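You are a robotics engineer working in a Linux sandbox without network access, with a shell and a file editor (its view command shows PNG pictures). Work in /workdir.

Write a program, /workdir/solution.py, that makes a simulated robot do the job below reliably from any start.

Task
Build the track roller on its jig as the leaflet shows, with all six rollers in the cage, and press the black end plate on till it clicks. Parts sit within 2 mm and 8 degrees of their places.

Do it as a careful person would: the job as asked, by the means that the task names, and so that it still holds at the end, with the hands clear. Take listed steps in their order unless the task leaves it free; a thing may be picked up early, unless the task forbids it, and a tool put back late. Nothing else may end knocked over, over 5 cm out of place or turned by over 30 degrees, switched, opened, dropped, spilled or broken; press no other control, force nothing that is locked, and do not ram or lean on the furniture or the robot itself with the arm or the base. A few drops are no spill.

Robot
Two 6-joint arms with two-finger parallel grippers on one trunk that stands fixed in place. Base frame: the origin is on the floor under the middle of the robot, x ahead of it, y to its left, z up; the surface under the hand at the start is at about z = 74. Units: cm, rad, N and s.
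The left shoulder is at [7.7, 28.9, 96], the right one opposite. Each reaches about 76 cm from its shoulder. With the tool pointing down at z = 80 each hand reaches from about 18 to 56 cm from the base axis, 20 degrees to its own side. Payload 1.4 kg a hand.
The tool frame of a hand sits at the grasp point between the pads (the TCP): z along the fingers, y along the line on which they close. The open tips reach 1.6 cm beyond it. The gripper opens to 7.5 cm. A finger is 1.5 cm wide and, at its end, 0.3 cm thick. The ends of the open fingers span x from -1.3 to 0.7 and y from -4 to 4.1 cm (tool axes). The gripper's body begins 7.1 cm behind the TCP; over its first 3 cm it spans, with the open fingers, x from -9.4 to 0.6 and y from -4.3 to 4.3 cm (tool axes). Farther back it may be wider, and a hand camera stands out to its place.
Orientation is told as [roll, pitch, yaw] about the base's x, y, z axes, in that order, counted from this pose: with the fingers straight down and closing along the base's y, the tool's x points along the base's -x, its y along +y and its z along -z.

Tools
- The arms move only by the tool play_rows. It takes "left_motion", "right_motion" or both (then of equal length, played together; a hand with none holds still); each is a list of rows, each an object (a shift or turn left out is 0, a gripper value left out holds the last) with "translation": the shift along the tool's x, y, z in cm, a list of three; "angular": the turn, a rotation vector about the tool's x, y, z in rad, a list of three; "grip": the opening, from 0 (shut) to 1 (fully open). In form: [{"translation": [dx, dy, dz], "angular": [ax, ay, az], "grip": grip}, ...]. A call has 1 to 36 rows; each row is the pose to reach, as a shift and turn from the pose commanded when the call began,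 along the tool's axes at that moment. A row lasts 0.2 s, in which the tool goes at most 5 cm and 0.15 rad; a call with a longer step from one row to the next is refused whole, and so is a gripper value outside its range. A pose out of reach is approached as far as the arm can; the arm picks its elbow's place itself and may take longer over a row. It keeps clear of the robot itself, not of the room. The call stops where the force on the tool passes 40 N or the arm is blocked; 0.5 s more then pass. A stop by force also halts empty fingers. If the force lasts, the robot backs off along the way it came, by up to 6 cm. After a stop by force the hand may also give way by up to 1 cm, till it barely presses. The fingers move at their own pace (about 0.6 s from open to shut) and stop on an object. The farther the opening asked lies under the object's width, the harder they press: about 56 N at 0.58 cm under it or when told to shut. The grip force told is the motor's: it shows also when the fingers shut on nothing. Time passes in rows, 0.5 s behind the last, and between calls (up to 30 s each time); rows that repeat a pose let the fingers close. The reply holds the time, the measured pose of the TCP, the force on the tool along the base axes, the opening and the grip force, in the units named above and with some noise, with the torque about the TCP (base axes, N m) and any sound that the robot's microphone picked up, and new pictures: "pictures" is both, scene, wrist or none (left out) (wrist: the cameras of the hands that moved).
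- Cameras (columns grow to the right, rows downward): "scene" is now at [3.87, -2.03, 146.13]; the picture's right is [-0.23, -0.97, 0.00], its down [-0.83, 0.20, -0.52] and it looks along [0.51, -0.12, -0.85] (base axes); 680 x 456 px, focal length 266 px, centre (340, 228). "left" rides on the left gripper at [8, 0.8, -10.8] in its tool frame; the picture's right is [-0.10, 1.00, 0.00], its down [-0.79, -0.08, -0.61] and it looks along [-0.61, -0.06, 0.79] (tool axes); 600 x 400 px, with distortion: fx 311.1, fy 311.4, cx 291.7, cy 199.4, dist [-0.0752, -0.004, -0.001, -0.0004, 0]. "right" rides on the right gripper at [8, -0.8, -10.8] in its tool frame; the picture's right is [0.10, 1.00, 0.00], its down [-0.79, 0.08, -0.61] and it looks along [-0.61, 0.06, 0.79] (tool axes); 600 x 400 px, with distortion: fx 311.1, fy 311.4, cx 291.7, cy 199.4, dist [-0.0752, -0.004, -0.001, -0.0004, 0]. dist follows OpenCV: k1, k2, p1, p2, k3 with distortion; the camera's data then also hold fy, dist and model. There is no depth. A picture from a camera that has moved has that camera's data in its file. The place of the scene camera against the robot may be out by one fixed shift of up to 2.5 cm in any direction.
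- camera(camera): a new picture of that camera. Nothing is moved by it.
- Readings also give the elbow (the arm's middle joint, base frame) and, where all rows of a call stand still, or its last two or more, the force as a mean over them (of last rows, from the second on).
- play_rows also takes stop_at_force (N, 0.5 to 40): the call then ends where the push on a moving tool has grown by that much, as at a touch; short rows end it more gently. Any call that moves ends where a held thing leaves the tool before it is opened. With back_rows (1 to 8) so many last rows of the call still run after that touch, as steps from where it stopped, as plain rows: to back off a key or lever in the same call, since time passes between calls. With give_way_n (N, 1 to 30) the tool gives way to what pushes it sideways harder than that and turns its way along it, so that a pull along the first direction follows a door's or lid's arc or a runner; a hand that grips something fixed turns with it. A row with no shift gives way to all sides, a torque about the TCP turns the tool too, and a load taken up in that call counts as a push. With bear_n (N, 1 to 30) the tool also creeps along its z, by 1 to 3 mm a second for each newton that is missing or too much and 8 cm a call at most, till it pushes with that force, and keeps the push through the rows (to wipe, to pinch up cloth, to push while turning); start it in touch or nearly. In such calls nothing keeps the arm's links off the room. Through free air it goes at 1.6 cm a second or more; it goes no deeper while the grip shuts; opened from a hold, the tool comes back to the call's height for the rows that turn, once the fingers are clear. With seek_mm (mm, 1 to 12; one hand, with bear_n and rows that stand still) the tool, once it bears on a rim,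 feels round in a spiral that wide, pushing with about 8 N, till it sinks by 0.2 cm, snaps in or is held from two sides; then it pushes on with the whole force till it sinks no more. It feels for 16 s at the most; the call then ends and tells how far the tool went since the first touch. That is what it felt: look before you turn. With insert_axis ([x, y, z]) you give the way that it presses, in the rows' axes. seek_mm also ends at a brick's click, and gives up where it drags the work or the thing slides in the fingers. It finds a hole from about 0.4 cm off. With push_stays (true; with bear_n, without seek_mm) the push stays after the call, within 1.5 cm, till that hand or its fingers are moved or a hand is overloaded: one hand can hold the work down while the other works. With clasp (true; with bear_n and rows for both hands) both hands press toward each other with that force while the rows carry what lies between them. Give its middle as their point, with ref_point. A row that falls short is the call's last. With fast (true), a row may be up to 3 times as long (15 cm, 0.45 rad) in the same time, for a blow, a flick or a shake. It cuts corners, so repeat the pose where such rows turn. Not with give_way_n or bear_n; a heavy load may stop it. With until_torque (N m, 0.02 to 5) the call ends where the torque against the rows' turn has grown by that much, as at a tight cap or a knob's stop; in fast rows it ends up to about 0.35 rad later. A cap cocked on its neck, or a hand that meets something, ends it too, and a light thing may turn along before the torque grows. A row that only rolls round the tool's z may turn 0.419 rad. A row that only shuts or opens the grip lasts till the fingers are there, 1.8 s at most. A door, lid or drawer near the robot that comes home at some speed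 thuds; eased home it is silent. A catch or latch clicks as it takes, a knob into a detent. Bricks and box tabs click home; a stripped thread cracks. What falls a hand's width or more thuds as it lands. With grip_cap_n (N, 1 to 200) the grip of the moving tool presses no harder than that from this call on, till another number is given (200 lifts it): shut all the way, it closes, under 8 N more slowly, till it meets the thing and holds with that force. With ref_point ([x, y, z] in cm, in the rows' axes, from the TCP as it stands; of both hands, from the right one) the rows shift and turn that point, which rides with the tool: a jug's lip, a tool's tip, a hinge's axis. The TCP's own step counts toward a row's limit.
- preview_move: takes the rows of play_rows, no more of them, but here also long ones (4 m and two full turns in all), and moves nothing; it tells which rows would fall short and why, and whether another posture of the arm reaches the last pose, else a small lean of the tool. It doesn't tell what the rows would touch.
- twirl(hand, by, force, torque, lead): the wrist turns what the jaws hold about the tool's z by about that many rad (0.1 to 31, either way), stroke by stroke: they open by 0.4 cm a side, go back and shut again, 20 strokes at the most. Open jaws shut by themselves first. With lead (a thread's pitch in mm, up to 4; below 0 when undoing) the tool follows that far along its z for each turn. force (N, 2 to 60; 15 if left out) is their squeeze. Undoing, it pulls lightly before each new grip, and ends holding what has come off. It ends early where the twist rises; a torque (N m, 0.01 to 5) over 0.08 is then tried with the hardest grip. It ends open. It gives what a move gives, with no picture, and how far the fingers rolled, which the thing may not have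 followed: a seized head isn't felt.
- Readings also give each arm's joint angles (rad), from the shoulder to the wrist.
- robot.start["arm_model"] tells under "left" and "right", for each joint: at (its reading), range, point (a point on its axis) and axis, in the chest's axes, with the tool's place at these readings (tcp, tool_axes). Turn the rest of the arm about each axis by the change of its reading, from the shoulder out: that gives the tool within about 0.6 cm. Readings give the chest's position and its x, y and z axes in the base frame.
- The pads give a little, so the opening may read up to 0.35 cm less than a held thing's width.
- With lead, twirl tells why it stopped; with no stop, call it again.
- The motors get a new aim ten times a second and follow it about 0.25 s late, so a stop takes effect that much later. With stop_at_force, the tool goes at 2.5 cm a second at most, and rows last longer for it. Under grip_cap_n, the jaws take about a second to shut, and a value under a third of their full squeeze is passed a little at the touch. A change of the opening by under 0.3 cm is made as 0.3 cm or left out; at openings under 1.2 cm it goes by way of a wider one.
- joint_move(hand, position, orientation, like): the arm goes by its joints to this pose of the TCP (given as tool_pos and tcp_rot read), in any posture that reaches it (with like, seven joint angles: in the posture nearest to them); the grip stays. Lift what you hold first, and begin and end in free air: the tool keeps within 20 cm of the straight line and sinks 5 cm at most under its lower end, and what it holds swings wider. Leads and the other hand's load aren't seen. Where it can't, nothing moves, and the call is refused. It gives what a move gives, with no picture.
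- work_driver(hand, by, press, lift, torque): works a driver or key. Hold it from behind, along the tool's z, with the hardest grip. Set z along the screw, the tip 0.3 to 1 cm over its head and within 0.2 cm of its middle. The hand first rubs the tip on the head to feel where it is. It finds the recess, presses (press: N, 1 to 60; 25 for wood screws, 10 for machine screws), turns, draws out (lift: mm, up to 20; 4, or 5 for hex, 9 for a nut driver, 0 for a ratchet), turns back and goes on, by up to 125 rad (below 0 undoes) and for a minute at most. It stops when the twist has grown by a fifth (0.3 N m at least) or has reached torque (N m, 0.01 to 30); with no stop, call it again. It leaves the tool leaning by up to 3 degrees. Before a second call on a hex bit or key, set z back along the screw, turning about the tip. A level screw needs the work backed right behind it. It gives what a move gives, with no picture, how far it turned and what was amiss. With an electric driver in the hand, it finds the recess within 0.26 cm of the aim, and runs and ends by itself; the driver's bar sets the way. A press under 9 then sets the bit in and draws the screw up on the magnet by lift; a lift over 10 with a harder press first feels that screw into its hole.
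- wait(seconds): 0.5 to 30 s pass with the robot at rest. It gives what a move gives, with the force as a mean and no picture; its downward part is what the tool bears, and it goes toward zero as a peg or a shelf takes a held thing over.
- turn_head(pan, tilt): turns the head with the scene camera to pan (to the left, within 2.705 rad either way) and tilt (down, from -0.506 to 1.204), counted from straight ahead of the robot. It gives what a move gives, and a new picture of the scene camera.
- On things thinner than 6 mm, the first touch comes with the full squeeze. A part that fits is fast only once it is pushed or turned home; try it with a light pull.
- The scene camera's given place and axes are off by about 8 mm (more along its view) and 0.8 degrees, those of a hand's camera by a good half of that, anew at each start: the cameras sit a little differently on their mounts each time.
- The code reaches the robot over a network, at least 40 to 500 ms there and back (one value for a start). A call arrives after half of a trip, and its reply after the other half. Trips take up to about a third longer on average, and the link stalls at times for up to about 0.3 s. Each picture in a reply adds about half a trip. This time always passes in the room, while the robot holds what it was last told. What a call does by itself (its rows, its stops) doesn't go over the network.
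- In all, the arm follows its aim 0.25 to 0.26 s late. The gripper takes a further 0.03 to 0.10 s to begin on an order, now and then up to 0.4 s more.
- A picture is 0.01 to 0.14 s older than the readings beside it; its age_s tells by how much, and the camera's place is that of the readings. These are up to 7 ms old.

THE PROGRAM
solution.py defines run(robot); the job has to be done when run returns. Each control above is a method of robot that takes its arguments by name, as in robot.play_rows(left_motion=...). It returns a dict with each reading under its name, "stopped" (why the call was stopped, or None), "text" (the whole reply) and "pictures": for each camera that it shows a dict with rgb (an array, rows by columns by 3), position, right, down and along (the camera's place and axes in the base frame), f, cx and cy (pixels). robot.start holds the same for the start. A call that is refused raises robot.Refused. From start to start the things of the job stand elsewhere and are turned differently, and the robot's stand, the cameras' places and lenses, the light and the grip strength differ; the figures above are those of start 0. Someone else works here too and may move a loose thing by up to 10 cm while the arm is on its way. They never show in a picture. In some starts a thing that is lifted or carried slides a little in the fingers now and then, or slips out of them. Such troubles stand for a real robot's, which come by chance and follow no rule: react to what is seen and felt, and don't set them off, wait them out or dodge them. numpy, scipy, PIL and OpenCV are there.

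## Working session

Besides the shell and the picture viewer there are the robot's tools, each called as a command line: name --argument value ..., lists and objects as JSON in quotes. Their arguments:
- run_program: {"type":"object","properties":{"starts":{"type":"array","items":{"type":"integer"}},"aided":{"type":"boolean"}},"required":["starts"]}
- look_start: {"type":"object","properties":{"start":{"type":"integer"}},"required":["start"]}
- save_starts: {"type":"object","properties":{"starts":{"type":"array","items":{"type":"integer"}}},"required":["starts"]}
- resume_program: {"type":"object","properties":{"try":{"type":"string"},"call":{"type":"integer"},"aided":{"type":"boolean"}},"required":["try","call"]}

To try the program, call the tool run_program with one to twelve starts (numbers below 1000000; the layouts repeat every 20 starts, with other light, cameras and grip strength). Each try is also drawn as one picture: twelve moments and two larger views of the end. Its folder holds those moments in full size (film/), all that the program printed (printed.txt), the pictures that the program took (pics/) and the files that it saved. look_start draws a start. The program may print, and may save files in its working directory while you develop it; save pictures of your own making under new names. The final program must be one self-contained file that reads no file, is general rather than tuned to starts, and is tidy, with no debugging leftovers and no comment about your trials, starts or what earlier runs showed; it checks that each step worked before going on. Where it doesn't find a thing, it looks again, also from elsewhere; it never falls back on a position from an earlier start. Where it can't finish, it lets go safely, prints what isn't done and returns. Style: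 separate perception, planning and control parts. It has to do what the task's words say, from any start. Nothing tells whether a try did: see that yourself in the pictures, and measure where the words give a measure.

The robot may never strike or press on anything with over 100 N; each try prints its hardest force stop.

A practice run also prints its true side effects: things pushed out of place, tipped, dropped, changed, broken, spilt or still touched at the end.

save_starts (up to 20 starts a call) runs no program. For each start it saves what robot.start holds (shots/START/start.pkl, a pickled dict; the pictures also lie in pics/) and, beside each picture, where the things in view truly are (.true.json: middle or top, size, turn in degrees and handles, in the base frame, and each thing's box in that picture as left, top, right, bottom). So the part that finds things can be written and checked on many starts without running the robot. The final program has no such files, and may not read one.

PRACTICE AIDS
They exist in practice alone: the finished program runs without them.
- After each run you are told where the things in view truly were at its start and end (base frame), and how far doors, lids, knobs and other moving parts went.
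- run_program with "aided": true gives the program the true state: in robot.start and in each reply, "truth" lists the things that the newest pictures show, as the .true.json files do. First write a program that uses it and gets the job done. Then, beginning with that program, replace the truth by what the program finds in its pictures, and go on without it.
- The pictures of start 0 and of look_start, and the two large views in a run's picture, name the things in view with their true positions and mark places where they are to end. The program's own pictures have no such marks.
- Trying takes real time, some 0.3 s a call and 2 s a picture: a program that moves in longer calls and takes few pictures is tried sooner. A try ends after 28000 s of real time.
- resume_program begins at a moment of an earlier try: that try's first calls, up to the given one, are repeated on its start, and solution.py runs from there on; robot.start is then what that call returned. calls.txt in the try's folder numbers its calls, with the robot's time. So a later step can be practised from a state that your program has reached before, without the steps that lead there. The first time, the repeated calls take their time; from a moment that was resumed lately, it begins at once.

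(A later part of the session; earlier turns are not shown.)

```bash
cd /workdir; cat src/h_job.py
```

```text
class Mover:
    """Gets the hands about. One works at a time, while the other is parked."""

    def __init__(self, hands, bench):
        self.hands, self.bench, self.hand = hands, bench, None
        self.planner = Planner(bench, {side: hand.model for side, hand in hands.items()})

    @property
    def side(self):
        return self.hand and self.hand.side

    def use(self, side):
        if side != self.side:
            self.park()
            self.hand = self.hands[side]
        return self.hand

    def park(self):
        if self.hand:
            self.go(self.hand.rest)
            self.hand = None

    def go(self, angles):
        hand = self.hand
        hand.follow(self.planner.route(hand.side, hand.arm.goal, angles, hand.arm.width, hand.load))

    def approach(self, tool, opening=None):
        """Travels to a pose and comes down into it, with the fingers set to opening if given."""
        self.go(self.hand.above(self.hand.angles(tool)))
        if opening is not None:
            self.hand.open(opening)
        self.hand.enter(tool)

    def poise(self, side, tool, height, opening):
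        """Brings a hand down into a pose, after checking on its place from a height above it."""
        hand, above = self.use(side), shift(height * Z) @ tool
        self.approach(above, opening)
        self.look()
        hand.settle(above, 0.08)
        hand.stroke(tool)
        return hand

    def look(self):
        """A view from where the hand is. If it shows the jig, the arm's model learns from it."""
        hand = self.hand
        picture = hand.picture()
        fit = sight_jig(hand.view(picture), self.bench, bodies([hand.carried] if hand.load else []))
        if fit and fit.seen > 0.45 and fit.support > 0.7:
            hand.model.learn(picture[1], self.bench.jig, fit)
        return hand.view(picture)

    def look_at(self, point, reach=0.0, without=None, avoid=()):
        """A steep, close view of a point, not from the places in avoid; None if out of reach."""
        side, tool = self.planner.viewpoint(point, reach, self.side, without, avoid)
        if side is None:
            return None
        self.use(side)
        self.approach(tool, FULL_OPENING)
        return self.look()


# ======================================================================================
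# Control: looking for things
# ======================================================================================


class Stuck(Exception):
    """The job can't go on."""


class Head:
    """The head camera. Its first sight of the jig sets the room's frame."""

    AIMS = ((0.0, 1.1), (0.3, 1.0), (-0.3, 1.0), (0.0, 0.9))

    def __init__(self, robot):
        self.robot, self.error = robot, np.eye(4)

    def view(self, pan, tilt):
        picture = self.robot.turn_head(pan=pan, tilt=tilt)["pictures"]["scene"]
        return View(picture, self.error @ stated_pose(picture))

    def first_look(self):
        """The bench, as the first view that has the jig in it shows it."""
        for aim in self.AIMS:
            view = self.view(*aim)
            seen = find_jig(view)
            if seen is not None:
                seen = seen @ turn(2, np.pi * (seen[0, 0] < 0))
                jig = upright(np.r_[place_of(seen)[:2], TABLE], heading_of(seen))
                self.error = jig @ invert(seen)
                view.pose = self.error @ view.pose
                return Bench(view, jig)
        raise Stuck("the jig is not to be seen")


class Scout:
    """Finds the parts on the bench, and checks those on the jig."""

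    def __init__(self, head, mover):
        self.head, self.mover, self.bench = head, mover, mover.bench
        self.rng = np.random.default_rng(0)

    def tour(self, side, count):
        """Pictures of the jig from all round."""
        hand, pictures = self.mover.use(side), []
        hand.open(FULL_OPENING)
        for tool in self.mover.planner.tour(side, count, self.rng):
            self.mover.approach(tool)
            pictures.append(hand.picture())
        return pictures

    def calibrate(self, side):
        """Learns where a hand truly is from a tour round the jig. Gives the tour's views."""
        hand, jig, pictures = self.mover.hands[side], self.bench.jig, []
        for _ in range(3):
            pictures += self.tour(side, 10)
            mount = find_fingers([picture for picture, _, _ in pictures], hand.model.bare_mount)
            if mount is not None:
                break
        else:
            raise Stuck(f"the {side} camera doesn't show its fingers")
        hand.model.bare_mount = mount
        for picture in pictures:
            fit = sight_jig_roughly(hand.view(picture), jig, anywhere=not hand.model.sights)
            if fit:
                hand.model.learn(picture[1], jig, fit)
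        dbg('calibrated', side, len(hand.model.sights), np.std([step_between(jig, hand.model.camera(q) @ s) for q, s, w in hand.model.sights], 0) * [10, 10, 10, 57, 57, 57]) #dbg
        if len(hand.model.sights) < 5:
            raise Stuck(f"the {side} camera doesn't show the jig")
        return [hand.view(picture) for picture in pictures]

    def examine(self, thing):
        """Looks at a suspected part from close by. Gives the part, or None if it isn't there.
        Beyond the bay, other jobs' things may pass for a roller. And a part that couldn't be
        taken may only seem to stand upright."""
        bench = self.bench
        view = self.mover.look_at(thing.foot + thing.kind.height * Z,
                                  without=thing, avoid=bench.vain_looks(thing))
        bench.forget(thing)
        if view is None:
            return None
        found = recognise(view, bench, thing, 2.0)
        if found and found.part is ROLLER and bench.beyond_bay(found.foot) > 1.5:
            found = self.pinpoint(found.as_part, 0.15) and found
        if found and found.kind is not FALLEN_ROLLER and bench.failures_at(found.foot) > 1:
            closer = self.pinpoint(found)
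            if closer and lean_of(closer.pose) > 0.3:
                return closer
        if found:
            bench.confirm(found)
        else:
            bench.refuted.append((thing, view.eye))
        bench.review(view, thing.foot)
        return found

    def survey_from_head(self, aims):
        self.mover.park()
        for aim in aims:
            self.bench.survey(TopView([self.head.view(*aim)], (44, 0), 48))

    def searches(self):
        """Searches ever more thoroughly. Yields how good a suspect is then worth a look."""
        yield 0.5
        self.survey_from_head(Head.AIMS[:1])
        yield 0.35
        for point in self.mover.planner.sweep():
            view = self.mover.look_at(point)
            if view:
                self.bench.survey(TopView([view], point, 18))
                yield 0.4
        for side, hand in self.mover.hands.items():
            self.bench.survey_jig([hand.view(picture) for picture in self.tour(side, 8)])
            yield 0.35
        self.survey_from_head(Head.AIMS[1:3])
        yield from (0.25, 0.15, 0.08)

    def find(self, kind):
        """A loose part of the kind, seen from close by."""
        found = self.trace()
        if found and (found.askew or found.part is kind):
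            return found
        for least in self.searches():
            for _ in range(4):
                things = self.bench.likeliest(kind)
                found = things and self.bench.credit(things[0]) > least and self.examine(things[0])
                if found:
                    return found
        found = self.rummage(kind, self.bench.axis)
        if found:
            return found
        raise Stuck(f"no {kind.name} is to be found")

    def trace(self):
        """Looks for the lost part where it left the fingers. Gives it, or None."""
        bench = self.bench
        lost, bench.lost = bench.lost, None
        if lost is None:
            return None
        if apart(lost.middle, bench.axis) < 6:
            return self.rummage(lost.part, bench.axis)
        return (self.examine(Thing(lost.part, upright(bench.ground(lost.middle))))
                or self.rummage(lost.part, lost.middle))

    def rummage(self, kind, point):
        """A part that lies in whatever way near the point, or None."""
        bench, reach = self.bench, 7 if kind is ROLLER else 11
        search = self.search_round(kind, point, reach)
        for _ in range(4 if search else 0):
            guess, found = search.best(point, reach), None
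            if guess.score < 0.03:
                break
            ground = bench.ground(guess.middle)
            flat = guess.middle[2] - ground[2] < kind.height / 2 + 0.3
            if flat and (kind is ROLLER or lean_of(guess.pose) < 0.3):
                found = self.examine(Thing(kind, upright(ground)))
            if found is None and (kind is ROLLER or guess.askew or not flat):
                found = self.pinpoint(guess)
            if found and bench.failures_at(found.foot) < 3:
                return found
        return None

    def pinpoint(self, guess, least=0.1):
        """The part that close views from all round show about where the guess has it, or None."""
        search = self.search_round(guess.kind, guess.middle, 1.2)
        found = search and search.best(guess.middle, 1.2)
        return found if found and found.score > least else None

    def search_round(self, kind, point, reach):
        views = list(self.views_round(point, 4, reach))
        dbg(search=dict(kind=kind.name, point=point, reach=reach, poses=[v.pose for v in views], jig=self.bench.jig, block=self.bench.block, built=[(t.kind.name, t.pose) for t in self.bench.built])) #dbg
        return Rummage(views, self.bench, kind) if views else None

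    def views_round(self, point, count, reach=0.0, tied=False):
        """Steep views of a point from different sides, tied to the jig where they show it.
        tied: leave out the others."""
        bench, eyes = self.bench, []
        for _ in range(count):
            view = self.mover.look_at(np.r_[point[:2], TABLE + 5], reach, avoid=eyes)
            if view is None:
                return
            eyes.append(view.eye)
            jig = sight_jig(view, bench)
            if jig:
                view.pose = bench.jig @ invert(jig.pose) @ view.pose
                if not bench.missing(TYRE):
                    bench.turn_cage(sight_cage(view, bench.jig, bench))
            if jig or not tied:
                yield view

    def inspect(self, kind):
        """The part that is on the jig at or over one of its seats, or None. That a roller
        stands proud has to show in two views."""
        amiss = []
        for view in self.views_round(self.bench.axis, 3, tied=True):
            seats = self.bench.seats(kind)
            found = sight_work(view, self.bench, kind, seats)
            if found and is_seated(found, seats):
                return found
            amiss += [found] if found else []
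        twice = [thing for thing in amiss
                 if sum(apart(thing.foot, other.foot) < 0.4 for other in amiss) > 1]
        return next(iter(twice if kind is ROLLER else amiss), None)

    def recount(self):
        """Looks at all rollers again, and strikes out those not seen to be seated."""
        doubtful = [thing for thing in self.bench.built if thing.kind is ROLLER]
        for view in self.views_round(self.bench.axis, 3, tied=True):
            for roller in list(doubtful):
                found = sight_work(view, self.bench, ROLLER, [roller.pose])
                if found and is_seated(found, [roller.pose]):
                    doubtful.remove(roller)
            if not doubtful:
                break
        self.bench.built = [thing for thing in self.bench.built if thing not in doubtful]
        self.bench.lost = next(iter(doubtful), None)


# ======================================================================================
# Control: handling parts
# ======================================================================================


class Handler:
    """Takes parts, puts them down, fits them on the jig and presses them home."""

    def __init__(self, mover):
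        self.mover, self.bench = mover, mover.bench

    @property
    def hand(self):
        return self.mover.hand

    def aim_at(self, thing, tilt):
        """Brings the open fingers over a part, by sight. Gives the pose for gripping it, and
        the fingers' offset from there."""
        hand, kind, known = self.hand, thing.kind, thing.foot
        grasp = grasp_pose(kind, known, heading_of(thing.pose), tilt)
        above = (kind.height - kind.grip_height + 0.9) * way_up(grasp)
        self.mover.approach(shift(above) @ grasp, kind.opening)
        for attempt in range(4):
            view = hand.view() if attempt else self.mover.look()
            pose = relocate(view, self.bench, thing)
            if pose is None:
                self.bench.failures.append(known)
                raise Mishap(f"the {kind.name} is no longer there")
            thing.pose = triangulate(view, pose, known)
            grasp = grasp_pose(kind, thing.foot, heading_of(thing.pose), tilt)
            dbg('  off', 10 * (place_of(hand.tool) - place_of(grasp) - above)) #dbg
            if apart(place_of(hand.tool), place_of(grasp) + above) < 0.1 + 0.03 * attempt:
                break
            hand.settle(shift(above) @ grasp, 0.07)
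        return grasp, above

    def take(self, thing, move):
        """Grips a part, notes how it sits in the fingers, and lifts it."""
        hand, kind, (yaw, tilt) = self.mover.use(move.side), thing.kind, move.take
        dbg('TAKE', kind.name, thing.foot, move.side, round(move.cost, 1), np.degrees(move.take), np.degrees(move.put)) #dbg
        thing.pose = upright(thing.foot, yaw)
        grasp, above = self.aim_at(thing, tilt)
        hand.stroke(grasp, slant=above * (1, 1, 0))
        hand.move_fingers(0)
        dbg('  shut', hand.arm.width, 10 * (place_of(hand.tool) - place_of(grasp))) #dbg
        if not -0.45 < hand.arm.width - kind.grip_width < 0.25:
            hand.open(kind.opening)
            self.bench.failures.append(thing.foot)
            raise Mishap(f"the fingers missed the {kind.name}")
        hand.load = Thing(kind, invert(hand.tool) @ thing.pose)
        hand.load.pose[1, 3] = 0
        if kind is not FALLEN_ROLLER:
            self.note_load(hand.view(), False)
        self.bench.forget(thing)
        self.bench.lost = None
        hand.rise(kind.height + 0.5)

    def note_load(self, view, loose):
        """Notes how the view shows the held part to sit in the fingers. Tells whether it does."""
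        hand = self.hand
        pose = sight_load(view, hand.load.kind, hand.carried.pose, loose, bodies(self.bench.built))
        if pose is not None:
            hand.load.pose = invert(hand.tool) @ pose
        return pose is not None

    def set_down(self, move):
        """Puts the held part on the table, standing it up if the move is meant to."""
< truncated lines 348-369 >
...f.bench.lose(thing)
        hand.view() #dbg
        hand.move_fingers(0)
        dbg('RESCUE', thing.kind.name, side, 'shut', hand.arm.width, 10 * (place_of(hand.tool) - place_of(grasp))) #dbg
        hand.view() #dbg
        if hand.arm.width < 2 * kind.radius - 0.6:
            hand.open(rescue_opening(kind))
            raise Mishap(f"the fingers missed the {thing.kind.name}")
        hand.load = Thing(kind, invert(hand.tool) @ thing.as_part.pose)
        hand.rise(kind.radius + 2.5)
        self.unload()
        return True

    def shove(self, thing):
        """Pushes a roller out of a tight spot. Tells whether there is a way to."""
        side, stroke = self.mover.planner.shoving(thing)
        if side is None:
            return False
        hand, way = self.mover.poise(side, stroke[0], 2.0, 0), place_of(stroke[1] - stroke[0])
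        self.bench.lose(thing, 0.7 * way)
        dbg('SHOVE', thing.kind.name, side, thing.middle - self.bench.axis, way) #dbg
        hand.view() #dbg
        hand.follow(list(hand.angles(shift(np.linspace(0 * Z, way, 25)) @ stroke[0])), 0.0)
        hand.view() #dbg
        hand.rise(3.0)
        return True

    def unload(self):
        """Puts the held part on a free spot, where it may still have to tip onto its foot."""
        hand, kind = self.hand, self.hand.load.kind
        tool = self.mover.planner.unloading(hand.side, hand.load)
        if tool is None:
            raise Stuck(f"there is no room for the {kind.name}")
        self.mover.approach(shift(1.0 * Z) @ tool)
        hand.stroke(shift(-0.1 * Z) @ tool, 0.2)
        self.bench.lost = hand.carried
        dbg('  unload', np.degrees(lean_of(hand.carried.pose)), hand.carried.middle) #dbg
        hand.view() #dbg
        hand.open(rescue_opening(kind))
        hand.rise(2 * kind.radius + 1.0)

    def align(self, goal, loose):
        """Brings the held part just above the work, by sight. Gives the tool's pose with
        the part at the goal."""
        hand, bench, kind = self.hand, self.bench, self.hand.load.kind
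        above = (TABLE + kind.entry + 0.55 - goal[2, 3]) * Z
        margin = 0.9 if kind is ROLLER else 0.3
        self.mover.approach(shift(above + margin * Z) @ goal @ invert(hand.load.pose))
        turned, seen = 0.0, False
        for attempt in range(6):
            view = hand.view() if attempt or not loose else self.mover.look()
            seen |= self.note_load(view, loose and not seen)
            if attempt > 1 and not seen:
                raise Mishap(f"the {kind.name} sits awry in the fingers")
            jig = sight_jig(view, bench, bodies([hand.carried]))
            frame = jig.pose if jig else bench.jig
            if kind is ROLLER:
                turned = sight_cage(view, frame, bench, bodies([hand.carried])) or turned
                tyre = sight_tyre(view, frame, bodies([hand.carried, bench.built[0]]))
                frame = shift((0.4 if jig else 1.0) * tyre) @ frame
            wanted = frame @ turn(2, turned) @ invert(bench.jig) @ goal
            tool = wanted @ invert(hand.load.pose)
            off = place_of(invert(wanted) @ hand.carried.pose)
            dbg('  off', 10 * off) #dbg
            if attempt and seen and np.hypot(*off[:2]) < 0.04 + 0.015 * attempt:
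                break
            hand.settle(shift(frame[:3, :3] @ above) @ tool)
        return tool

    def lower(self, tool):
        """Lowers the held part into the work, a little at a time. Tells whether it went in."""
        hand, kind = self.hand, self.hand.load.kind
        depth = kind.entry - kind.seat - kind.fall
        for height in np.r_[np.arange(depth - 0.7, 0.3, -1.1), 0]:
            hand.stroke(shift(height * Z) @ tool)
            short = place_of(hand.tool) - place_of(tool) - height * Z
            dbg('  in', height, 10 * short, hand.arm.reply[hand.side + '_contact_force']) #dbg
            allowed = 0.5 if height else 0.28 if kind is ROLLER else 0.65
            if short[2] > allowed or np.hypot(*short[:2]) > 0.45:
                return False
        return True

    def feel_height(self):
        """Tells by sight how far a roller that was held up is above the rim. If it rests on
        the rim, that shows how far along the line of sight it sits in the fingers."""
        hand = self.hand
        view = hand.view()
        self.note_load(view, False)
        jig = sight_jig(view, self.bench, bodies([hand.carried]))
        if jig is None:
            return 0.0
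        pose = hand.carried.pose
        foot = place_of(invert(jig.pose) @ pose)
        gap = foot[2] - (ROLLER.entry - 0.04)
        dbg('  felt', 10 * gap, foot) #dbg
        if -0.2 < gap < 0.6:
            sight = carry(pose, ROLLER.height * Z) - view.eye
            hand.load.pose = invert(hand.tool) @ shift(-gap * sight / sight[2]) @ pose
        return gap if np.hypot(*foot[:2]) < TYRE.radius else 0.0

    def let_go(self):
        """Opens the fingers. Tells whether the part is down: a roller that hasn't dropped into
        its pocket is caught again."""
        hand, part = self.hand, self.hand.carried
        self.bench.lost = part
        hand.open(release_opening(part.kind))
        if part.kind is ROLLER:
            hand.rise(0.35)
            hand.move_fingers(0)
            dbg('  caught', hand.arm.width, 10 * (place_of(hand.tool)[2] - TABLE)) #dbg
            if hand.arm.width > ROLLER.grip_width - 0.4:
                hand.load = Thing(ROLLER, invert(hand.tool) @ part.pose)
        return hand.load is None

    def insert(self, move):
        """Fits the held part on the jig and lets go of it."""
        hand, kind, loose = self.hand, self.hand.load.kind, True
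        for offset in ((0, 0), (0, 0), (0.1, 0), (-0.1, 0), (0, 0.12), (0, -0.12)):
            goal = upright(place_of(move.goal), move.put[0]) @ shift([*offset, 0])
            loose = (self.lower(self.align(goal, loose))
                     or kind is ROLLER and self.feel_height() < -0.4)
            if loose and self.let_go():
                hand.rise(3.0)
                return
            hand.rise(TABLE + kind.entry + 1.5 - (hand.aim @ hand.load.pose)[2, 3])
        raise Mishap(f"the {kind.name} doesn't go in")

    def turn_work(self, angle):
        """Turns the race by its neck, and with it all that stands on its flange."""
        side, tool = self.mover.planner.over_work(TYRE.seat + TYRE.height + 0.25,
                                                  self.mover.side, angle)
        if side is None:
            return
        hand = self.mover.poise(side, tool, 1.3, WORK_OPENING)
        hand.move_fingers(0)
        dbg('TURN', np.degrees(angle), hand.arm.width, 10 * (place_of(hand.tool) - place_of(tool))) #dbg
        hand.follow(list(hand.angles(tool @ turn(2, np.linspace(0, -angle, 12)))), 0.0)
        dbg('  turned', 10 * (place_of(hand.tool) - place_of(tool)), hand.arm.reply[hand.side + '_contact_force']) #dbg
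        hand.open(WORK_OPENING)
        self.bench.turn_cage(angle)
        hand.rise(2.5)

    def press(self, force):
        """Presses the end plate down with the fingertips."""
        side, tool = self.mover.planner.over_work(END_PLATE.seat + END_PLATE.height,
                                                  self.mover.side)
        if side is None:
            raise Stuck("the end plate can't be reached from above")
        hand = self.mover.poise(side, tool, 1.3, WORK_OPENING)
        dbg('  touch', 10 * (place_of(hand.tool) - place_of(tool)), hand.arm.reply[hand.side + '_contact_force']) #dbg
        hand.arm.press(force, 2.0)

    def free_hand(self):
        """After a mishap: lifts the hand clear, and puts down what it still holds."""
        hand = self.hand
        if hand is None:
            return
        if hand.load and not hand.holds:
            self.bench.lost, hand.load = hand.carried, None
        hand.rise(2.5)
        if hand.load:
            self.unload()


# ======================================================================================
# The job
# ======================================================================================


class Job:
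    """The leaflet's steps, each checked, and tried again if it went wrong."""

    def __init__(self, robot):
        hands = {side: Hand(robot, side) for side in ("right", "left")}
        for hand in hands.values():
            hand.follow(hand.arm.rows_between(hand.arm.goal, hand.rest, 2.5))
        head = Head(robot)
        self.bench = head.first_look()
        self.mover = Mover(hands, self.bench)
        self.planner = self.mover.planner
        self.scout, self.handler = Scout(head, self.mover), Handler(self.mover)
        self.clicks_before = self.turns_back = 0

    def persist(self, step, *arguments):
        """Repeats a step until it tells that it is done."""
        trouble = None
        for _ in range(12):
            try:
                if trouble:
                    self.handler.free_hand()
                trouble = None
                if step(*arguments):
                    return
            except Mishap as mishap:
                trouble = mishap
                if self.mover.hand:
                    self.planner.failures[self.mover.side].append(self.mover.hand.errand)
                dbg('MISHAP', mishap) #dbg
        raise Stuck(trouble or "a step keeps on failing")

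    def calibrate(self):
        views = [view for side in self.mover.hands for view in self.scout.calibrate(side)[::2]]
        self.bench.survey_jig(views)
        return True

    def put_aside(self, thing, hemmed_in=()):
        """Moves a part to where it is easier to take, and stands it up if it has fallen. If
        no usual grip will do, other remedies take turns."""
        bench, handler = self.bench, self.handler
        failures, move = bench.failures_at(thing.foot), Move(np.inf)
        if thing.askew:
            bench.lost = thing
        elif failures < 4:
            if thing.kind is FALLEN_ROLLER:
                move = self.planner.righting(thing)
            if move.cost > Planner.TOO_COSTLY:
                move = self.planner.relay(thing, self.mover.side)
        if move.side:
            handler.take(thing, move)
            handler.set_down(move)
            return
        bench.failures.append(thing.foot)
        remedies = [partial(self.make_room, hemmed_in=hemmed_in), handler.rescue, handler.shove]
        first = failures // 2 + thing.as_part.askew
        if not any(remedies[(first + k) % 3](thing) for k in range(3)):
            raise Mishap(f"the {thing.kind.name} is out of reach")

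    def make_room(self, thing, hemmed_in):
        """Puts aside the nearest neighbour of a part, but none of those that are hemmed in
        themselves. Tells whether there is one."""
        hemmed_in += (thing,)
        gaps = {other: apart(other.foot, thing.foot) - thing.kind.radius - other.kind.radius
                for other in self.bench.obstacles() if other not in hemmed_in}
        if min(gaps.values(), default=np.inf) > 5:
            return False
        found = self.scout.examine(min(gaps, key=gaps.get))
        if found:
            self.put_aside(found, hemmed_in)
        return True

    def clear_jig(self):
        """Moves away a roller that is in the way of the work. Done when there is none."""
        found = self.scout.trace()
        if found and found.askew:
            self.put_aside(found)
            return False
        for thing in self.bench.loose:
            near = apart(thing.foot, self.bench.axis) < 7.5
            if near and thing.part is ROLLER and self.bench.credit(thing) > 0.45:
                found = self.scout.examine(thing)
                if found:
                    self.put_aside(found)
                return False
        return True

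    def mount(self, kind):
        """Brings a part a step nearer to its seat. Done when it is seen to sit there."""
        bench, thing = self.bench, None
        if bench.lost and apart(bench.lost.middle, bench.axis) < 6:
            thing = self.scout.inspect(kind)
            if thing and is_seated(thing, bench.seats(kind)):
                bench.build_in(thing)
                return True
            if thing:
                bench.confirm(thing)
        thing = thing or self.scout.find(kind)
        move = self.planner.mounting(thing, self.mover.side)
        if move.cost > Planner.TOO_COSTLY:
            self.put_aside(thing)
        else:
            self.handler.take(thing, move)
            self.handler.insert(move)
        return False

    def fill_cage(self):
        """Done when a last look shows a roller in every pocket. A cage that has been nudged
        round is turned back."""
        while self.bench.missing(ROLLER):
            self.persist(self.mount, ROLLER)
        self.scout.recount()
        if self.bench.missing(ROLLER):
            return False
        angle = cage_turn(self.bench.cage.pose, self.bench.seats(CAGE)[0])
        if abs(angle) < 0.07 or self.turns_back == 3:
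            return True
        self.turns_back += 1
        self.handler.turn_work(angle)
        return False

    def press_home(self):
        """Done when the end plate has clicked and is seen in its seat."""
        for _ in range(3):
            self.handler.press(PRESS_FORCE)
            if self.clicks() > self.clicks_before:
                plate = self.scout.inspect(END_PLATE)
                if plate and is_seated(plate, self.bench.seats(END_PLATE)):
                    return True
                raise Stuck("the end plate isn't in its seat")
        raise Stuck("the end plate doesn't click")

    def clicks(self):
        return sum(hand.arm.clicks for hand in self.mover.hands.values())

    def build(self):
        self.persist(self.calibrate)
        self.persist(self.clear_jig)
        for kind in (RACE, CAGE, TYRE):
            self.persist(self.mount, kind)
        self.persist(self.fill_cage)
        self.clicks_before = self.clicks()
        self.persist(self.mount, END_PLATE)
        self.persist(self.press_home)

    def withdraw(self):
        """Puts down what is held and takes the hands away from the work."""
        self.handler.free_hand()
        self.mover.park()
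        return True

    def undone(self):
        missing = [f"{self.bench.missing(kind)} x {kind.name}"
                   for kind in PARTS if self.bench.missing(kind)]
        if missing:
            return "not fitted: " + ", ".join(missing)
        return "the end plate is not pressed home"


def run(robot):
    try:
        job = Job(robot)
    except (Stuck, Mishap) as trouble:
        print(f"Nothing is done: {trouble}.")
        return
    try:
        job.build()
        print("The track roller is built.")
    except Stuck as trouble:
        print(f"Not done: {trouble}; {job.undone()}.")
    try:
        job.persist(job.withdraw)
    except Stuck as trouble:
        print(f"The hands are not clear: {trouble}.")
```

```bash
cd /workdir; sed -n 340,375p src/h_job.py; cat src/e3_astray.py
```

```text
        hand = self.hand
        pose = sight_load(view, hand.load.kind, hand.carried.pose, loose, bodies(self.bench.built))
        if pose is not None:
            hand.load.pose = invert(hand.tool) @ pose
        return pose is not None

    def set_down(self, move):
        """Puts the held part on the table, standing it up if the move is meant to."""
        hand, (yaw, tilt) = self.hand, move.put
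        kind, spot = hand.load.kind, place_of(move.goal)
        if tilt == move.take[1]:
            tool = upright(spot, yaw) @ invert(hand.load.pose)
        else:
            kind, tool = ROLLER, righted_pose(move.take[1], spot, yaw, tilt)
        self.mover.approach(shift(1.0 * Z) @ tool)
        hand.stroke(shift(-0.15 * Z) @ tool, 0.2)
        dbg('  down', spot, 10 * (place_of(hand.tool) - place_of(tool))) #dbg
        hand.view() #dbg
        hand.open(kind.opening)
        self.bench.confirm(Thing(kind, upright(spot, yaw), sure=True))
        hand.rise(kind.height + 1.0)

    def rescue(self, thing):
        """Lifts a part from where it lies awkwardly, and puts it on the table. Tells whether
        there is a way to."""
        kind, (side, grasp) = thing.part, self.mover.planner.rescue(thing)
        if side is None:
            return False
        hand = self.mover.poise(side, grasp, kind.radius + 1.0, rescue_opening(kind))
        self.bench.lose(thing)
        hand.view() #dbg
        hand.move_fingers(0)
        dbg('RESCUE', thing.kind.name, side, 'shut', hand.arm.width, 10 * (place_of(hand.tool) - place_of(grasp))) #dbg
        hand.view() #dbg
        if hand.arm.width < 2 * kind.radius - 0.6:
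            hand.open(rescue_opening(kind))


# ======================================================================================
# Perception: parts that have fallen askew
# ======================================================================================


def edge_field(view, bench):
    """At each pixel an edge's clarity (0 to 1), as a complex number turned by twice the
    angle of the edge's normal. The edges of the jig and the work are left out."""
    field = 0
    for channel, faintest in ((np.sqrt(view.light + 0.05), 0.02), (view.hue, 0.06)):
        across, down = (ndimage.gaussian_filter(channel, 0.8, order) for order in ((0, 1), (1, 0)))
        field = field + ((across + 1j * down) / faintest) ** 2
    strength, known = np.abs(field) + 1e-6, np.zeros_like(field)
    cores = [tubes(thing.pose, thing.kind.core) for thing in bench.built]
    cores.append(tubes(bench.jig, JIG_BODY))
    outlines = [(thing.pose, thing.kind.contour) for thing in bench.built]
    for pose, outline in [(bench.jig, jig_outline)] + outlines:
        _, pixels, normals, _ = OutlineFitter(view, outline, (), cores).lay_out(pose)
        for step in range(-3, 4):
            columns, rows = np.rint(pixels + step * normals[:, ::-1] * [1, -1]).astype(int).T
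            known[rows, columns] = (normals @ [1, 1j]) ** 2
    known = 4 * ndimage.gaussian_filter(known, 1.3)
    agreement = (field * known.conj()).real / strength / np.maximum(np.abs(known), 1)
    explained = ramp(agreement, 0.3, 0.7)
    return field / (1 + strength) * strength / ndimage.maximum_filter(strength, 3) * (1 - explained)


class Silhouettes:
    """How a part shows from any angle to its axis. Points are complex numbers about its
    middle, with its axis along the real ones: first those on its edges, then some within."""

    ON_EDGES, WITHIN, STEP = 48, 16, np.radians(3)

    def __init__(self, kind):
        aspects = [self.aspect(kind, angle)
                   for angle in np.arange(self.STEP / 2, np.pi + self.STEP, self.STEP)]
        self.points, self.normals, lengths = (np.array(column, np.complex64)
                                              for column in zip(*aspects))
        self.weights = np.sqrt(lengths.real / lengths.real.mean())

    def aspect(self, kind, angle):
        """The points, their edges' normals (at twice their angles), and the edges' length."""
        frame = shift(kind.height / 2 * Z) @ turn(1, angle)
        eye = carry(frame, 20 * Z)
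        rows = kind.contour(eye)
        rays = rows[:, None, :3] + unit(eye - rows[:, None, :3]) * np.arange(0.05, 7, 0.05)[:, None]
        rows = rows[~tubes(np.eye(4), kind.core)(rays).any(1)]
        points, further = (local @ [-1, 1j, 0] / (1 - local[:, 2] / 20) for local in (
            carry(invert(frame), rows[:, :3] + way) for way in (0, 0.1 * rows[:, 3:6])))
        lengths = np.cumsum(np.abs(further - points))
        shares = (np.arange(self.ON_EDGES) + 0.5) / self.ON_EDGES
        chosen = np.searchsorted(lengths, shares * lengths[-1])
        spots = np.random.default_rng(0).uniform(-1.4, 1.4, (600, 3)) * (X + Y) * kind.radius
        rays = carry(frame, spots[:, None] + np.arange(-3, 3, 0.1)[:, None] * Z)
        within = spots[tubes(np.eye(4), kind.bulk)(rays).any(1)] @ [-1, 1j, 0]
        return (np.r_[points[chosen], np.resize(within, self.WITHIN)],
                -np.exp(2j * np.angle(further - points))[chosen], lengths[-1])

    def scores(self, view, edges, off_colour, middles, axes):
        """How well a view bears out the part with each of the middles and axes. Edges that
        all run one way count for nothing."""
        ahead = unit(view.eye - middles)
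        aspect = (np.arccos(np.clip((ahead * axes).sum(1), -1, 1)) / self.STEP).astype(int)
        side = unit(np.cross(axes, ahead))
        origin, up, right = ((view.pixels(middles + way) @ [1, 1j]).astype(np.complex64)[:, None]
                             for way in (0, np.cross(ahead, side), side))
        pixels = (origin + (up - origin) * self.points[aspect].real
                  + (right - origin) * self.points[aspect].imag)
        columns, rows = (np.clip(part + 0.5, 0, size - 1).astype(np.int32)
                         for part, size in zip((pixels.real, pixels.imag), view.size))
        normals, count = self.normals[aspect] * np.exp(2j * np.angle(up - origin)), self.ON_EDGES
        support = (edges[rows[:, :count], columns[:, :count]] * normals.conj()).real
        return (self.weights[aspect] * (support.mean(1) - np.abs((support * normals).mean(1)))
                - 0.15 * off_colour[rows[:, count:], columns[:, count:]].mean(1))


class Rummage:
    """Finds a part that lies at any lean, from several views. Many random poses compete
    and are bettered step by step, while the pictures' edges are blurred ever less."""

    # How many poses go on, the blur in pixels, and the length of their steps.
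    ROUNDS = ((6000, 3.0, 0.18), (3000, 2.5, 0.15), (1500, 2.0, 0.12), (800, 1.5, 0.09),
              (400, 1.2, 0.06), (200, 0.8, 0.05), (200, 0.6, 0.03), (200, 0.6, 0.02))

    def __init__(self, views, bench, kind):
        self.views, self.bench, self.kind, self.silhouettes = views, bench, kind, Silhouettes(kind)
        self.rng = np.random.default_rng(0)
        self.edges, self.off_colours, self.found = [], [], []
        for view in views:
            shown = np.pad(view.unblocked[2:-2, 2:-2], 2)
            colour = {CAGE: view.brass, ROLLER: view.steel}.get(kind, view.mirror)
            self.edges.append((edge_field(view, bench) * shown).astype(np.complex64))
            self.off_colours.append((1 - colour) * shown + 0.5 * (1 - shown))

    def poses(self, middles, axes):
        """Poses with these middles and axes, whose y is level."""
        leaning = (turn(2, np.arctan2(axes[:, 1], axes[:, 0]))
                   @ turn(1, np.arccos(np.clip(axes[:, 2], -1, 1))))
        return shift(middles) @ leaning @ shift(-self.kind.height / 2 * Z)

    def guesses(self, point, reach, count=400000):
        """Middles and axes at which the part could rest on the bench or the work."""
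        kind, random = self.kind, self.rng.random
        axes = unit(self.rng.normal(size=(count, 3)))
        middles = point * (X + Y) + reach * random((count, 1)) * spoke(2 * np.pi * random(count))
        lowest = np.max([radius * np.hypot(*axes.T[:2]) - (z - kind.height / 2) * axes[:, 2]
                         for radius, z in kind.corners], axis=0)
        lift = np.where(apart(middles, self.bench.axis) < kind.radius + 2.2,
                        5.2 * random(count), 1.2 * random(count) ** 2)
        return middles + (TABLE + lowest + lift)[:, None] * Z, axes

    def scores(self, middles, axes, edges):
        batches = np.array_split(np.arange(len(middles)), len(middles) // 4000 + 1)
        sights = list(zip(self.views, edges, self.off_colours))
        return np.hstack([[self.silhouettes.scores(*sight, middles[batch], axes[batch])
                           for sight in sights] for batch in batches]).mean(0)

    def penalties(self, middles, axes, play):
        """For reaching into the bench or the work by more than play, and for touching nothing."""
        depths = self.bench.depths(carried(self.poses(middles, axes), self.kind.skin)).max(1)
        return (0.5 * np.maximum(depths - play, 0) + 0.2 * np.maximum(-depths - play - 0.2, 0)
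                + self.ruled_out(middles))

    def ruled_out(self, middles):
        """Where something has been found before, or a bolt or a larger part would pass for
        a roller."""
        spots = [apart(middles, thing.middle) < self.kind.radius for thing in self.found]
        if self.kind is ROLLER:
            spots += [off_bolts(self.bench.jig, middles) < 0.9] + [
                apart(middles, thing.foot) < thing.kind.radius
                for thing in self.bench.obstacles() if thing.part is not ROLLER]
        return np.any(spots + [np.zeros(len(middles), bool)], axis=0)

    def best(self, point, reach):
        """The likeliest thing within reach of the point, apart from those found before."""
        middles, axes = self.guesses(point, reach)
        scale = np.sqrt(max(self.kind.radius, 1.2) / 2.6)
        for count, blur, step in self.ROUNDS:
            edges = [ndimage.gaussian_filter(field, scale * blur) * max(scale * blur, 1) ** 0.7
                     for field in self.edges]
            scores, play = self.scores(middles, axes, edges), 0.15 + 1.7 * step
            best = np.argsort(self.ruled_out(middles) - scores)[:4 * count]
            scores[best] -= self.penalties(middles[best], axes[best], play)
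            best = best[np.argsort(-scores[best])[:count]]
            middles, axes, scores = middles[best], axes[best], scores[best]
            for _ in range(16):
                moved = middles + step * scale * self.rng.normal(size=middles.shape)
                turned = unit(axes + 0.5 * step / scale * self.rng.normal(size=axes.shape))
                trials = self.scores(moved, turned, edges)
                hopeful = trials > scores
                trials[hopeful] -= self.penalties(moved[hopeful], turned[hopeful], play)
                better = trials > scores
                middles[better], axes[better] = moved[better], turned[better]
                scores[better] = trials[better]
        if self.kind in (TYRE, ROLLER):
            axes *= np.sign(axes[:, 2:])
        thing = Thing(self.kind, self.poses(middles, axes)[scores.argmax()], float(scores.max()))
        dbg('rummage', self.kind.name, thing.score, thing.middle - self.bench.axis, np.degrees(lean_of(thing.pose))) #dbg
        self.found.append(thing)
        return thing
```

```bash
cd /workdir; cat src/e1_survey.py
```

```text
# ======================================================================================
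# Perception: the bench
# ======================================================================================


class TopView:
    """Views of the bench, laid onto a grid at any height and blended."""

    def __init__(self, views, middle, reach, cell=0.2):
        self.views, self.grid, self.layers = views, Grid(middle, reach, cell), {}

    def layer(self, feature, height):
        if (feature, height) not in self.layers:
            total = count = 0
            for view in self.views:
                pixels = view.pixels(self.grid.points(TABLE + height))
                shown = view.shows(pixels) * view.sample(view.unblocked, pixels)
                total = total + shown * view.sample(getattr(view, feature), pixels)
                count = count + shown
            self.layers[feature, height] = total / np.maximum(count, 1)
        return self.layers[feature, height]

    def in_plain_view(self, margin):
        """The cells that, with a margin round them, show in one of the views."""
        shown = np.zeros(self.grid.xy.shape[:2], bool)
        for view in self.views:
            pixels = view.pixels(self.grid.points(TABLE + 1))
            shown |= view.shows(pixels) & (view.sample(view.unblocked, pixels) > 0.5)
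        return ndimage.distance_transform_edt(shown) * self.grid.cell > margin

    def ring(self, feature, height, inner, outer, arc=(-np.pi, np.pi)):
        """For each cell, the feature's mean over a ring round it, or over an arc of that."""
        def shape(x, y):
            radius, angle = np.hypot(x, y), np.arctan2(y, x)
            return (radius >= inner) & (radius <= outer) & (angle >= arc[0]) & (angle <= arc[1])
        return self.grid.mean_over(self.layer(feature, height), shape, outer)

    def all_round(self, *ring):
        """Like ring, but of its faintest sixth."""
        return np.min([self.ring(*ring, (start, start + np.pi / 3))
                       for start in np.arange(-3, 3) * np.pi / 3], axis=0)

    def lone_disc(self, height):
        """For each cell, how much it looks like a roller's top with no more steel round it."""
        return self.ring("mirror", height, 0, 0.45) - 2 * self.ring("mirror", height, 0.85, 1.25)

    def likeness(self, kind):
        """For each cell, how much it looks as if such a part stood on the table there."""
        ring, all_round = self.ring, self.all_round
        if kind is ROLLER:
            return ring("steel", 2.0, 0, 0.45) * ramp(-ring("foreign", 2.0, 1.1, 1.7), -0.5, -0.1)
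        alone = ramp(-ring("foreign", 0.7, 3.5, 4.3), -0.75, -0.35)
        if kind is CAGE:
            brass = all_round("brass", 0.8, 1.2, 2.2) - ring("brass", 0.8, 3, 4) / 2
            return alone * ramp(brass, 0, 0.35)
        if kind is TYRE:
            return (alone * all_round("steel", 2.35, 2.45, 2.85)
                    * ramp(-ring("steel", 2.35, 0, 2), -0.8, -0.3))
        white_ring = ramp(ring("shade", 0.8, 2.0, 2.4) - ring("shade", 0.8, 1.45, 1.75), 0.15, 0.45)
        if kind is RACE:
            return (alone * all_round("steel", 0.5, 1.8, 2.4)
                    * (1 - ndimage.maximum_filter(white_ring, 5)))
        return (alone * white_ring * ramp(all_round("shade", 0.8, 2.0, 2.4), 0.1, 0.45)
                * ramp(ring("steel", 0.8, 1.2, 2.3), 0.25, 0.55))

    def peaks(self, kind, scores, least, height=0.0):
        """The things that the scores point at, the best first."""
        tops = (scores >= ndimage.maximum_filter(scores, 7)) & (scores > least)
        things = []
        for score, xy in sorted(zip(scores[tops], self.grid.xy[tops]), key=lambda top: -top[0]):
            if all(apart(xy, thing.foot) > 2 * kind.radius for thing in things):
                things.append(Thing(kind, upright(np.r_[xy, TABLE + height]), float(score)))
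        return things


BLOCK_HALF, BLOCK_HEIGHT = (4.0, 5.8), 1.2
BLOCK_HOLES = np.array([(x, y, 0) for x in (-2.1, 2.1) for y in (-4.0, 0, 4.0)])


def spot_block(above):
    """The pose of the wooden block, known by its six holes, or None."""
    darker = above.ring("shade", BLOCK_HEIGHT, 0, 0.5) - above.ring("shade", BLOCK_HEIGHT, 0.9, 1.4)
    filled = above.ring("steel", BLOCK_HEIGHT + 1, 0, 0.5)
    holes = (np.maximum(ramp(darker, 0, 0.4), filled)
             * (1 - above.ring("foreign", BLOCK_HEIGHT, 0.9, 2.5)) ** 3)
    best = (0.2, None)
    for yaw in np.radians(np.arange(-90, 90, 3)):
        marks = np.sort([np.roll(holes, -np.rint(hole[:2] / above.grid.cell).astype(int), (0, 1))
                         for hole in carry(turn(2, yaw), BLOCK_HOLES)], axis=0)[:4].mean(0)
        cell = np.unravel_index(np.argmax(marks), marks.shape)
        if marks[cell] > best[0]:
            best = (marks[cell], upright(np.r_[above.grid.xy[cell], TABLE], yaw))
    return best[1]


def spot_fallen_roller(view, point):
    """The pose of a roller that lies on its side near point, or None: a steel oblong."""
    above = TopView([view], point, 3.0, 0.05)
    steel = above.layer("steel", point[2] - TABLE + 1.05) > 0.5
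    patches, count = ndimage.label(ndimage.binary_opening(steel, iterations=3))
    for cells in sorted((above.grid.xy[patches == index + 1] for index in range(count)),
                        key=lambda cells: apart(cells.mean(0), point))[:1]:
        spreads, ways = np.linalg.eigh(np.cov(cells.T))
        breadth, length = np.sqrt(12 * spreads)
        if 1.5 < length < 2.6 and 0.45 < breadth < min(1.25, length / 1.55):
            across = ways[:, 0]
            to_eye = unit(view.eye - point)[:2] @ across
            middle = cells.mean(0) - 0.2 * to_eye * across
            return upright(np.r_[middle, point[2]], np.arctan2(ways[1, 1], ways[0, 1]))
    return None


@dataclass
class Solid:
    """An upright prism that stands on a rectangle widened by radius. Where a touch from
    above does no harm, the room over it counts several times."""

    pose: np.ndarray
    half: tuple
    radius: float
    top: float
    over: float = 1.0

    def beyond(self, points):
        return beyond_box(carry(invert(self.pose), points), self.half) - self.radius

    def distance(self, points):
        return np.maximum(self.beyond(points), self.over * (points[..., 2] - self.top))


def overlap(one, other):
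    return apart(one.foot, other.foot) < one.kind.radius + other.kind.radius - 0.3


class Bench:
    """What is known of the bench: the jig, the block, the parts, and what else is there.

    refuted: suspects that a close look didn't bear out, each with the camera's place.
    failures: the spots of parts that couldn't be taken, once for each attempt.
    lost: a part that left the fingers and hasn't been seen since, as it was last held.
    """

    def __init__(self, view, jig):
        self.jig, self.lost = jig, None
        self.loose, self.built, self.refuted, self.failures = [], [], [], []
        above = TopView([view], (44, 0), 48)
        self.grid = above.grid
        cells = self.grid.points(TABLE)
        hidden = cells[..., 0] < PLATFORM + 6
        foreign = above.layer("foreign", 0) * (apart(cells, self.axis) > 9)
        bulk = self.grid.mean_over(foreign, lambda x, y: np.hypot(x, y) < 4.5, 4.5) > 0.72
        self.scenery = (self.distance_to(bulk) < 2.8) & ~hidden
        self.block = spot_block(TopView([view], self.axis, 26))
        self.survey(above)
        self.heights = self.other_heights(above, (foreign > 0.5) & ~hidden)

    @property
    def axis(self):
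        return place_of(self.jig)

    @property
    def cage(self):
        return next(thing for thing in self.built if thing.kind is CAGE)

    def beyond_bay(self, points):
        """How far points lie beyond the tape lines that mark off this job's part of the bench."""
        return np.abs(carry(invert(self.jig), points)[..., 1]) - 25

    def in_range(self, points):
        """Where a part is looked for: between the robot and the leaflet, in or near the bay."""
        ahead = carry(invert(self.jig), points)[..., 0]
        return (points[..., 0] > PLATFORM) & (ahead < 24) & (self.beyond_bay(points) < 10)

    def beyond_block(self, points):
        if self.block is None:
            return np.full(np.shape(points)[:-1], np.inf)
        return beyond_box(carry(invert(self.block), points), BLOCK_HALF)

    def ground(self, point):
        """The point dropped onto what carries a part there: jig plate, block or table."""
        on_plate = beyond_box(carry(invert(self.jig), point), PLATE_HALF) < 0.2
        height = PLATE_TOP if on_plate else TABLE + BLOCK_HEIGHT * (self.beyond_block(point) < 0)
        return np.r_[point[:2], height]

    def depths(self, points):
        """How deep points lie in the table, the block, the jig or the work; below zero outside."""
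        heights = points[..., 2]
        on_plate = -beyond_box(carry(invert(self.jig), points), PLATE_HALF)
        depths = [TABLE - heights, np.minimum(on_plate, PLATE_TOP - heights),
                  np.minimum(-self.beyond_block(points), TABLE + BLOCK_HEIGHT - heights)]
        for pose, body in ([(self.jig, JIG_BODY)]
                           + [(pose, BOLT_BODY) for pose in self.jig @ shift(WASHERS)]
                           + [(thing.pose, thing.kind.body) for thing in self.built]):
            radius, z = apart(points, place_of(pose)), heights - pose[2, 3]
            depths += [np.min([outer - radius, radius - (inner or -outer), z - foot, top - z],
                              axis=0)
                       for inner, outer, foot, top in body]
        return np.max(depths, axis=0)

    def distance_to(self, cells):
        return ndimage.distance_transform_edt(~cells) * self.grid.cell

    def other_heights(self, above, foreign):
        """How high things may stand that are no part of the job. Leaflets lean back."""
        cells = self.grid.points(TABLE)
        for thing in (thing for kind in PARTS for thing in self.likeliest(kind)):
            foreign &= apart(cells, thing.foot) > thing.kind.radius + 0.5 + 0.9 * thing.kind.height
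        foreign = ndimage.binary_opening(foreign, iterations=2)
        pale = above.layer("steel", 0) * (above.layer("shade", 0) < -0.1)
        paper = self.scenery & (self.grid.mean_over(pale, lambda x, y: np.hypot(x, y) < 4, 4) > 0.2)
        slope = 2.2 * self.distance_to(~(self.scenery | foreign))
        leaflets = self.distance_to(paper) <= 2
        others = (self.distance_to(foreign & ~leaflets) < 0.8) | (self.beyond_bay(cells) > 3)
        return np.maximum(6.5 * others,
                          np.minimum(slope, 27) * (leaflets & (foreign | self.scenery)))

    def survey(self, above):
        """Notes what looks like a part on the table."""
        cells = above.grid.points(TABLE)
        plausible = (~self.grid.lookup(self.scenery, cells) & self.in_range(cells)
                     & (beyond_box(carry(invert(self.jig), cells), PLATE_HALF) > 0.5)
                     & above.in_plain_view(1.2))
        for kind in filter(self.missing, PARTS):
            for thing in above.peaks(kind, above.likeness(kind) * plausible, 0.3):
                self.suspect(thing)

    def review(self, view, point):
        """Takes in a close view of a point's surroundings. Rollers suspected on bare wood go."""
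        above = TopView([view], point, 16)
        bare = (above.in_plain_view(1.2)
                & (ndimage.maximum_filter(above.ring("mirror", 2.0, 0, 0.45), 9) < 0.2))
        self.loose = [thing for thing in self.loose if thing.sure or thing.kind is not ROLLER
                      or apart(thing.foot, point) > 9 or not above.grid.lookup(bare, thing.foot)]
        self.survey(above)

    def survey_jig(self, views):
        """Notes the rollers on and close to the jig, whose tops agree in many views."""
        above = TopView(views, self.axis, 10.0, 0.1)
        local = carry(invert(self.jig), above.grid.points(TABLE))
        beyond = beyond_box(local, PLATE_HALF)
        on_plate = ((beyond < 0.2) & (apart(local, 0 * Z) > (3.4 if self.built else 2.6))
                    & (off_bolts(np.eye(4), local) > 1.0))
        beside = (beyond > 0.4) & (beyond < 3.0)
        for kind, height, top, plausible in ((ROLLER, PLATE_TOP - TABLE, 2.8, on_plate),
                                             (ROLLER, 0, 2.0, beside),
                                             (FALLEN_ROLLER, 0, 1.0, beside)):
            scores = above.ring("steel", top, 0, 0.4) - above.ring("steel", top, 0.9, 1.3)
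            for thing in above.peaks(kind, scores * plausible, 0.45, height):
                if kind is ROLLER:
                    thing.score, thing.sure = 1.0, True
                    self.loose = [other for other in self.loose
                                  if other.part is not ROLLER
                                  or apart(other.foot, thing.foot) > 1.1]
                if not any(overlap(thing, other) and self.credit(other) > 0.5
                           for other in self.loose):
                    self.loose.append(thing)

    def suspect(self, thing):
        """Notes a thing, unless its spot is known to be taken or it has been noted before."""
        rivals = [other for other in self.loose
                  if overlap(thing, other) and (other.sure or other.part is thing.part)]
        if not any(other.sure or other.score > thing.score for other in rivals):
            self.loose = [other for other in self.loose if other not in rivals] + [thing]

    def credit(self, thing):
        """How likely a noted thing is to be the part that it looks like."""
        credit = 0.8 ** self.failures_at(thing.foot)
        if thing.sure:
            return credit
        outdone = any(other.claim > thing.claim and overlap(thing, other) for other in self.loose)
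        astray = ramp(self.beyond_bay(thing.foot), 0, 3)
        return (credit * thing.score * 0.6 ** len(self.vain_looks(thing)) * (1 - 0.5 * astray)
                * (0.3 if outdone else 1) * (0.45 if self.beyond_block(thing.foot) < 1.0 else 1))

    def failures_at(self, point):
        return sum(apart(foot, point) < 1.5 for foot in self.failures)

    def vain_looks(self, thing):
        """From where such a thing has been looked for at its spot, in vain."""
        return [eye for other, eye in self.refuted
                if other.part is thing.part and apart(other.foot, thing.foot) < 1.5]

    def missing(self, kind):
        """How many parts of the kind the work on the jig still lacks."""
        return (6 if kind is ROLLER else 1) - sum(thing.kind is kind for thing in self.built)

    def likeliest(self, kind):
        """The loose things most likely to be the missing parts of the kind."""
        things = [thing for thing in self.loose if thing.part is kind]
        return sorted(things, key=self.credit, reverse=True)[:self.missing(kind)]

    def seats(self, kind):
        """The poses on the jig that wait for a part of the kind."""
        if kind is not ROLLER:
            return [self.jig @ upright(kind.seat * Z, np.pi / 6)]
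        pockets = [upright(self.axis + ROLLER.seat * Z, heading_of(self.cage.pose) + k * np.pi / 3)
                   @ shift(PITCH_RADIUS * X) for k in range(6)]
        return [pocket for pocket in pockets if all(
            thing.kind is not ROLLER or apart(thing.foot, place_of(pocket)) > 0.8
            for thing in self.built)]

    def confirm(self, thing):
        """Takes a part as found by a close look, in place of whatever was suspected there."""
        self.loose = [other for other in self.loose if not overlap(thing, other)] + [thing]
        shadow = thing.kind.radius + 1.5 + 0.9 * thing.kind.height
        self.heights[(apart(self.grid.xy, thing.foot) < shadow) & ~self.scenery] = 0

    def forget(self, thing):
        self.loose = [other for other in self.loose if other is not thing]

    def lose(self, thing, offset=0 * Z):
        """Takes a thing as no longer where it was: it is to be looked for about offset away."""
        self.forget(thing)
        self.lost = Thing(thing.kind, shift(offset) @ thing.pose)

    def build_in(self, thing):
        """Takes a part as seated on the jig."""
        foot = np.r_[(thing.foot if thing.kind is ROLLER else self.axis)[:2],
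                     TABLE + thing.kind.seat]
        self.built.append(Thing(thing.kind, upright(foot, heading_of(thing.pose)), sure=True))
        self.lost = None
        self.loose = [other for other in self.loose
                      if self.missing(other.part) and apart(other.foot, self.axis) > 3]

    def turn_cage(self, angle):
        """Takes in that the cage has turned, and its rollers with it."""
        for thing in self.built:
            if thing.kind in (CAGE, ROLLER):
                thing.pose = swivel(self.axis, turn(2, angle)) @ thing.pose

    def obstacles(self):
        """The loose things that are likely to be real."""
        likely = [thing for kind in PARTS for thing in self.likeliest(kind)]
        return [thing for thing in self.loose
                if thing.sure or thing in likely or self.credit(thing) > 0.7]

    def solids(self, without=None):
        """What stands in a hand's way, other than the heights and the thing left out."""
        solids = [Solid(self.jig, PLATE_HALF, 0.15, PLATE_TOP),
                  Solid(self.jig, (0, 0), 2.2, TABLE + 2.0),
                  Solid(self.jig, (0, 0), 0.5, TABLE + 3.9)]
        solids += [Solid(bolt, (0, 0), 0.8, TABLE + 1.5) for bolt in self.jig @ shift(WASHERS)]
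        if self.block is not None:
            solids.append(Solid(self.block, BLOCK_HALF, 0.3, TABLE + BLOCK_HEIGHT))
        for thing in self.built + self.obstacles():
            if thing is not without:
                margin, over = (0, 4) if thing in self.built else (0.25, 1)
                solids += [Solid(thing.pose, (0, 0), outer + margin, thing.foot[2] + top, over)
                           for _, outer, _, top in thing.kind.body]
        return solids
```

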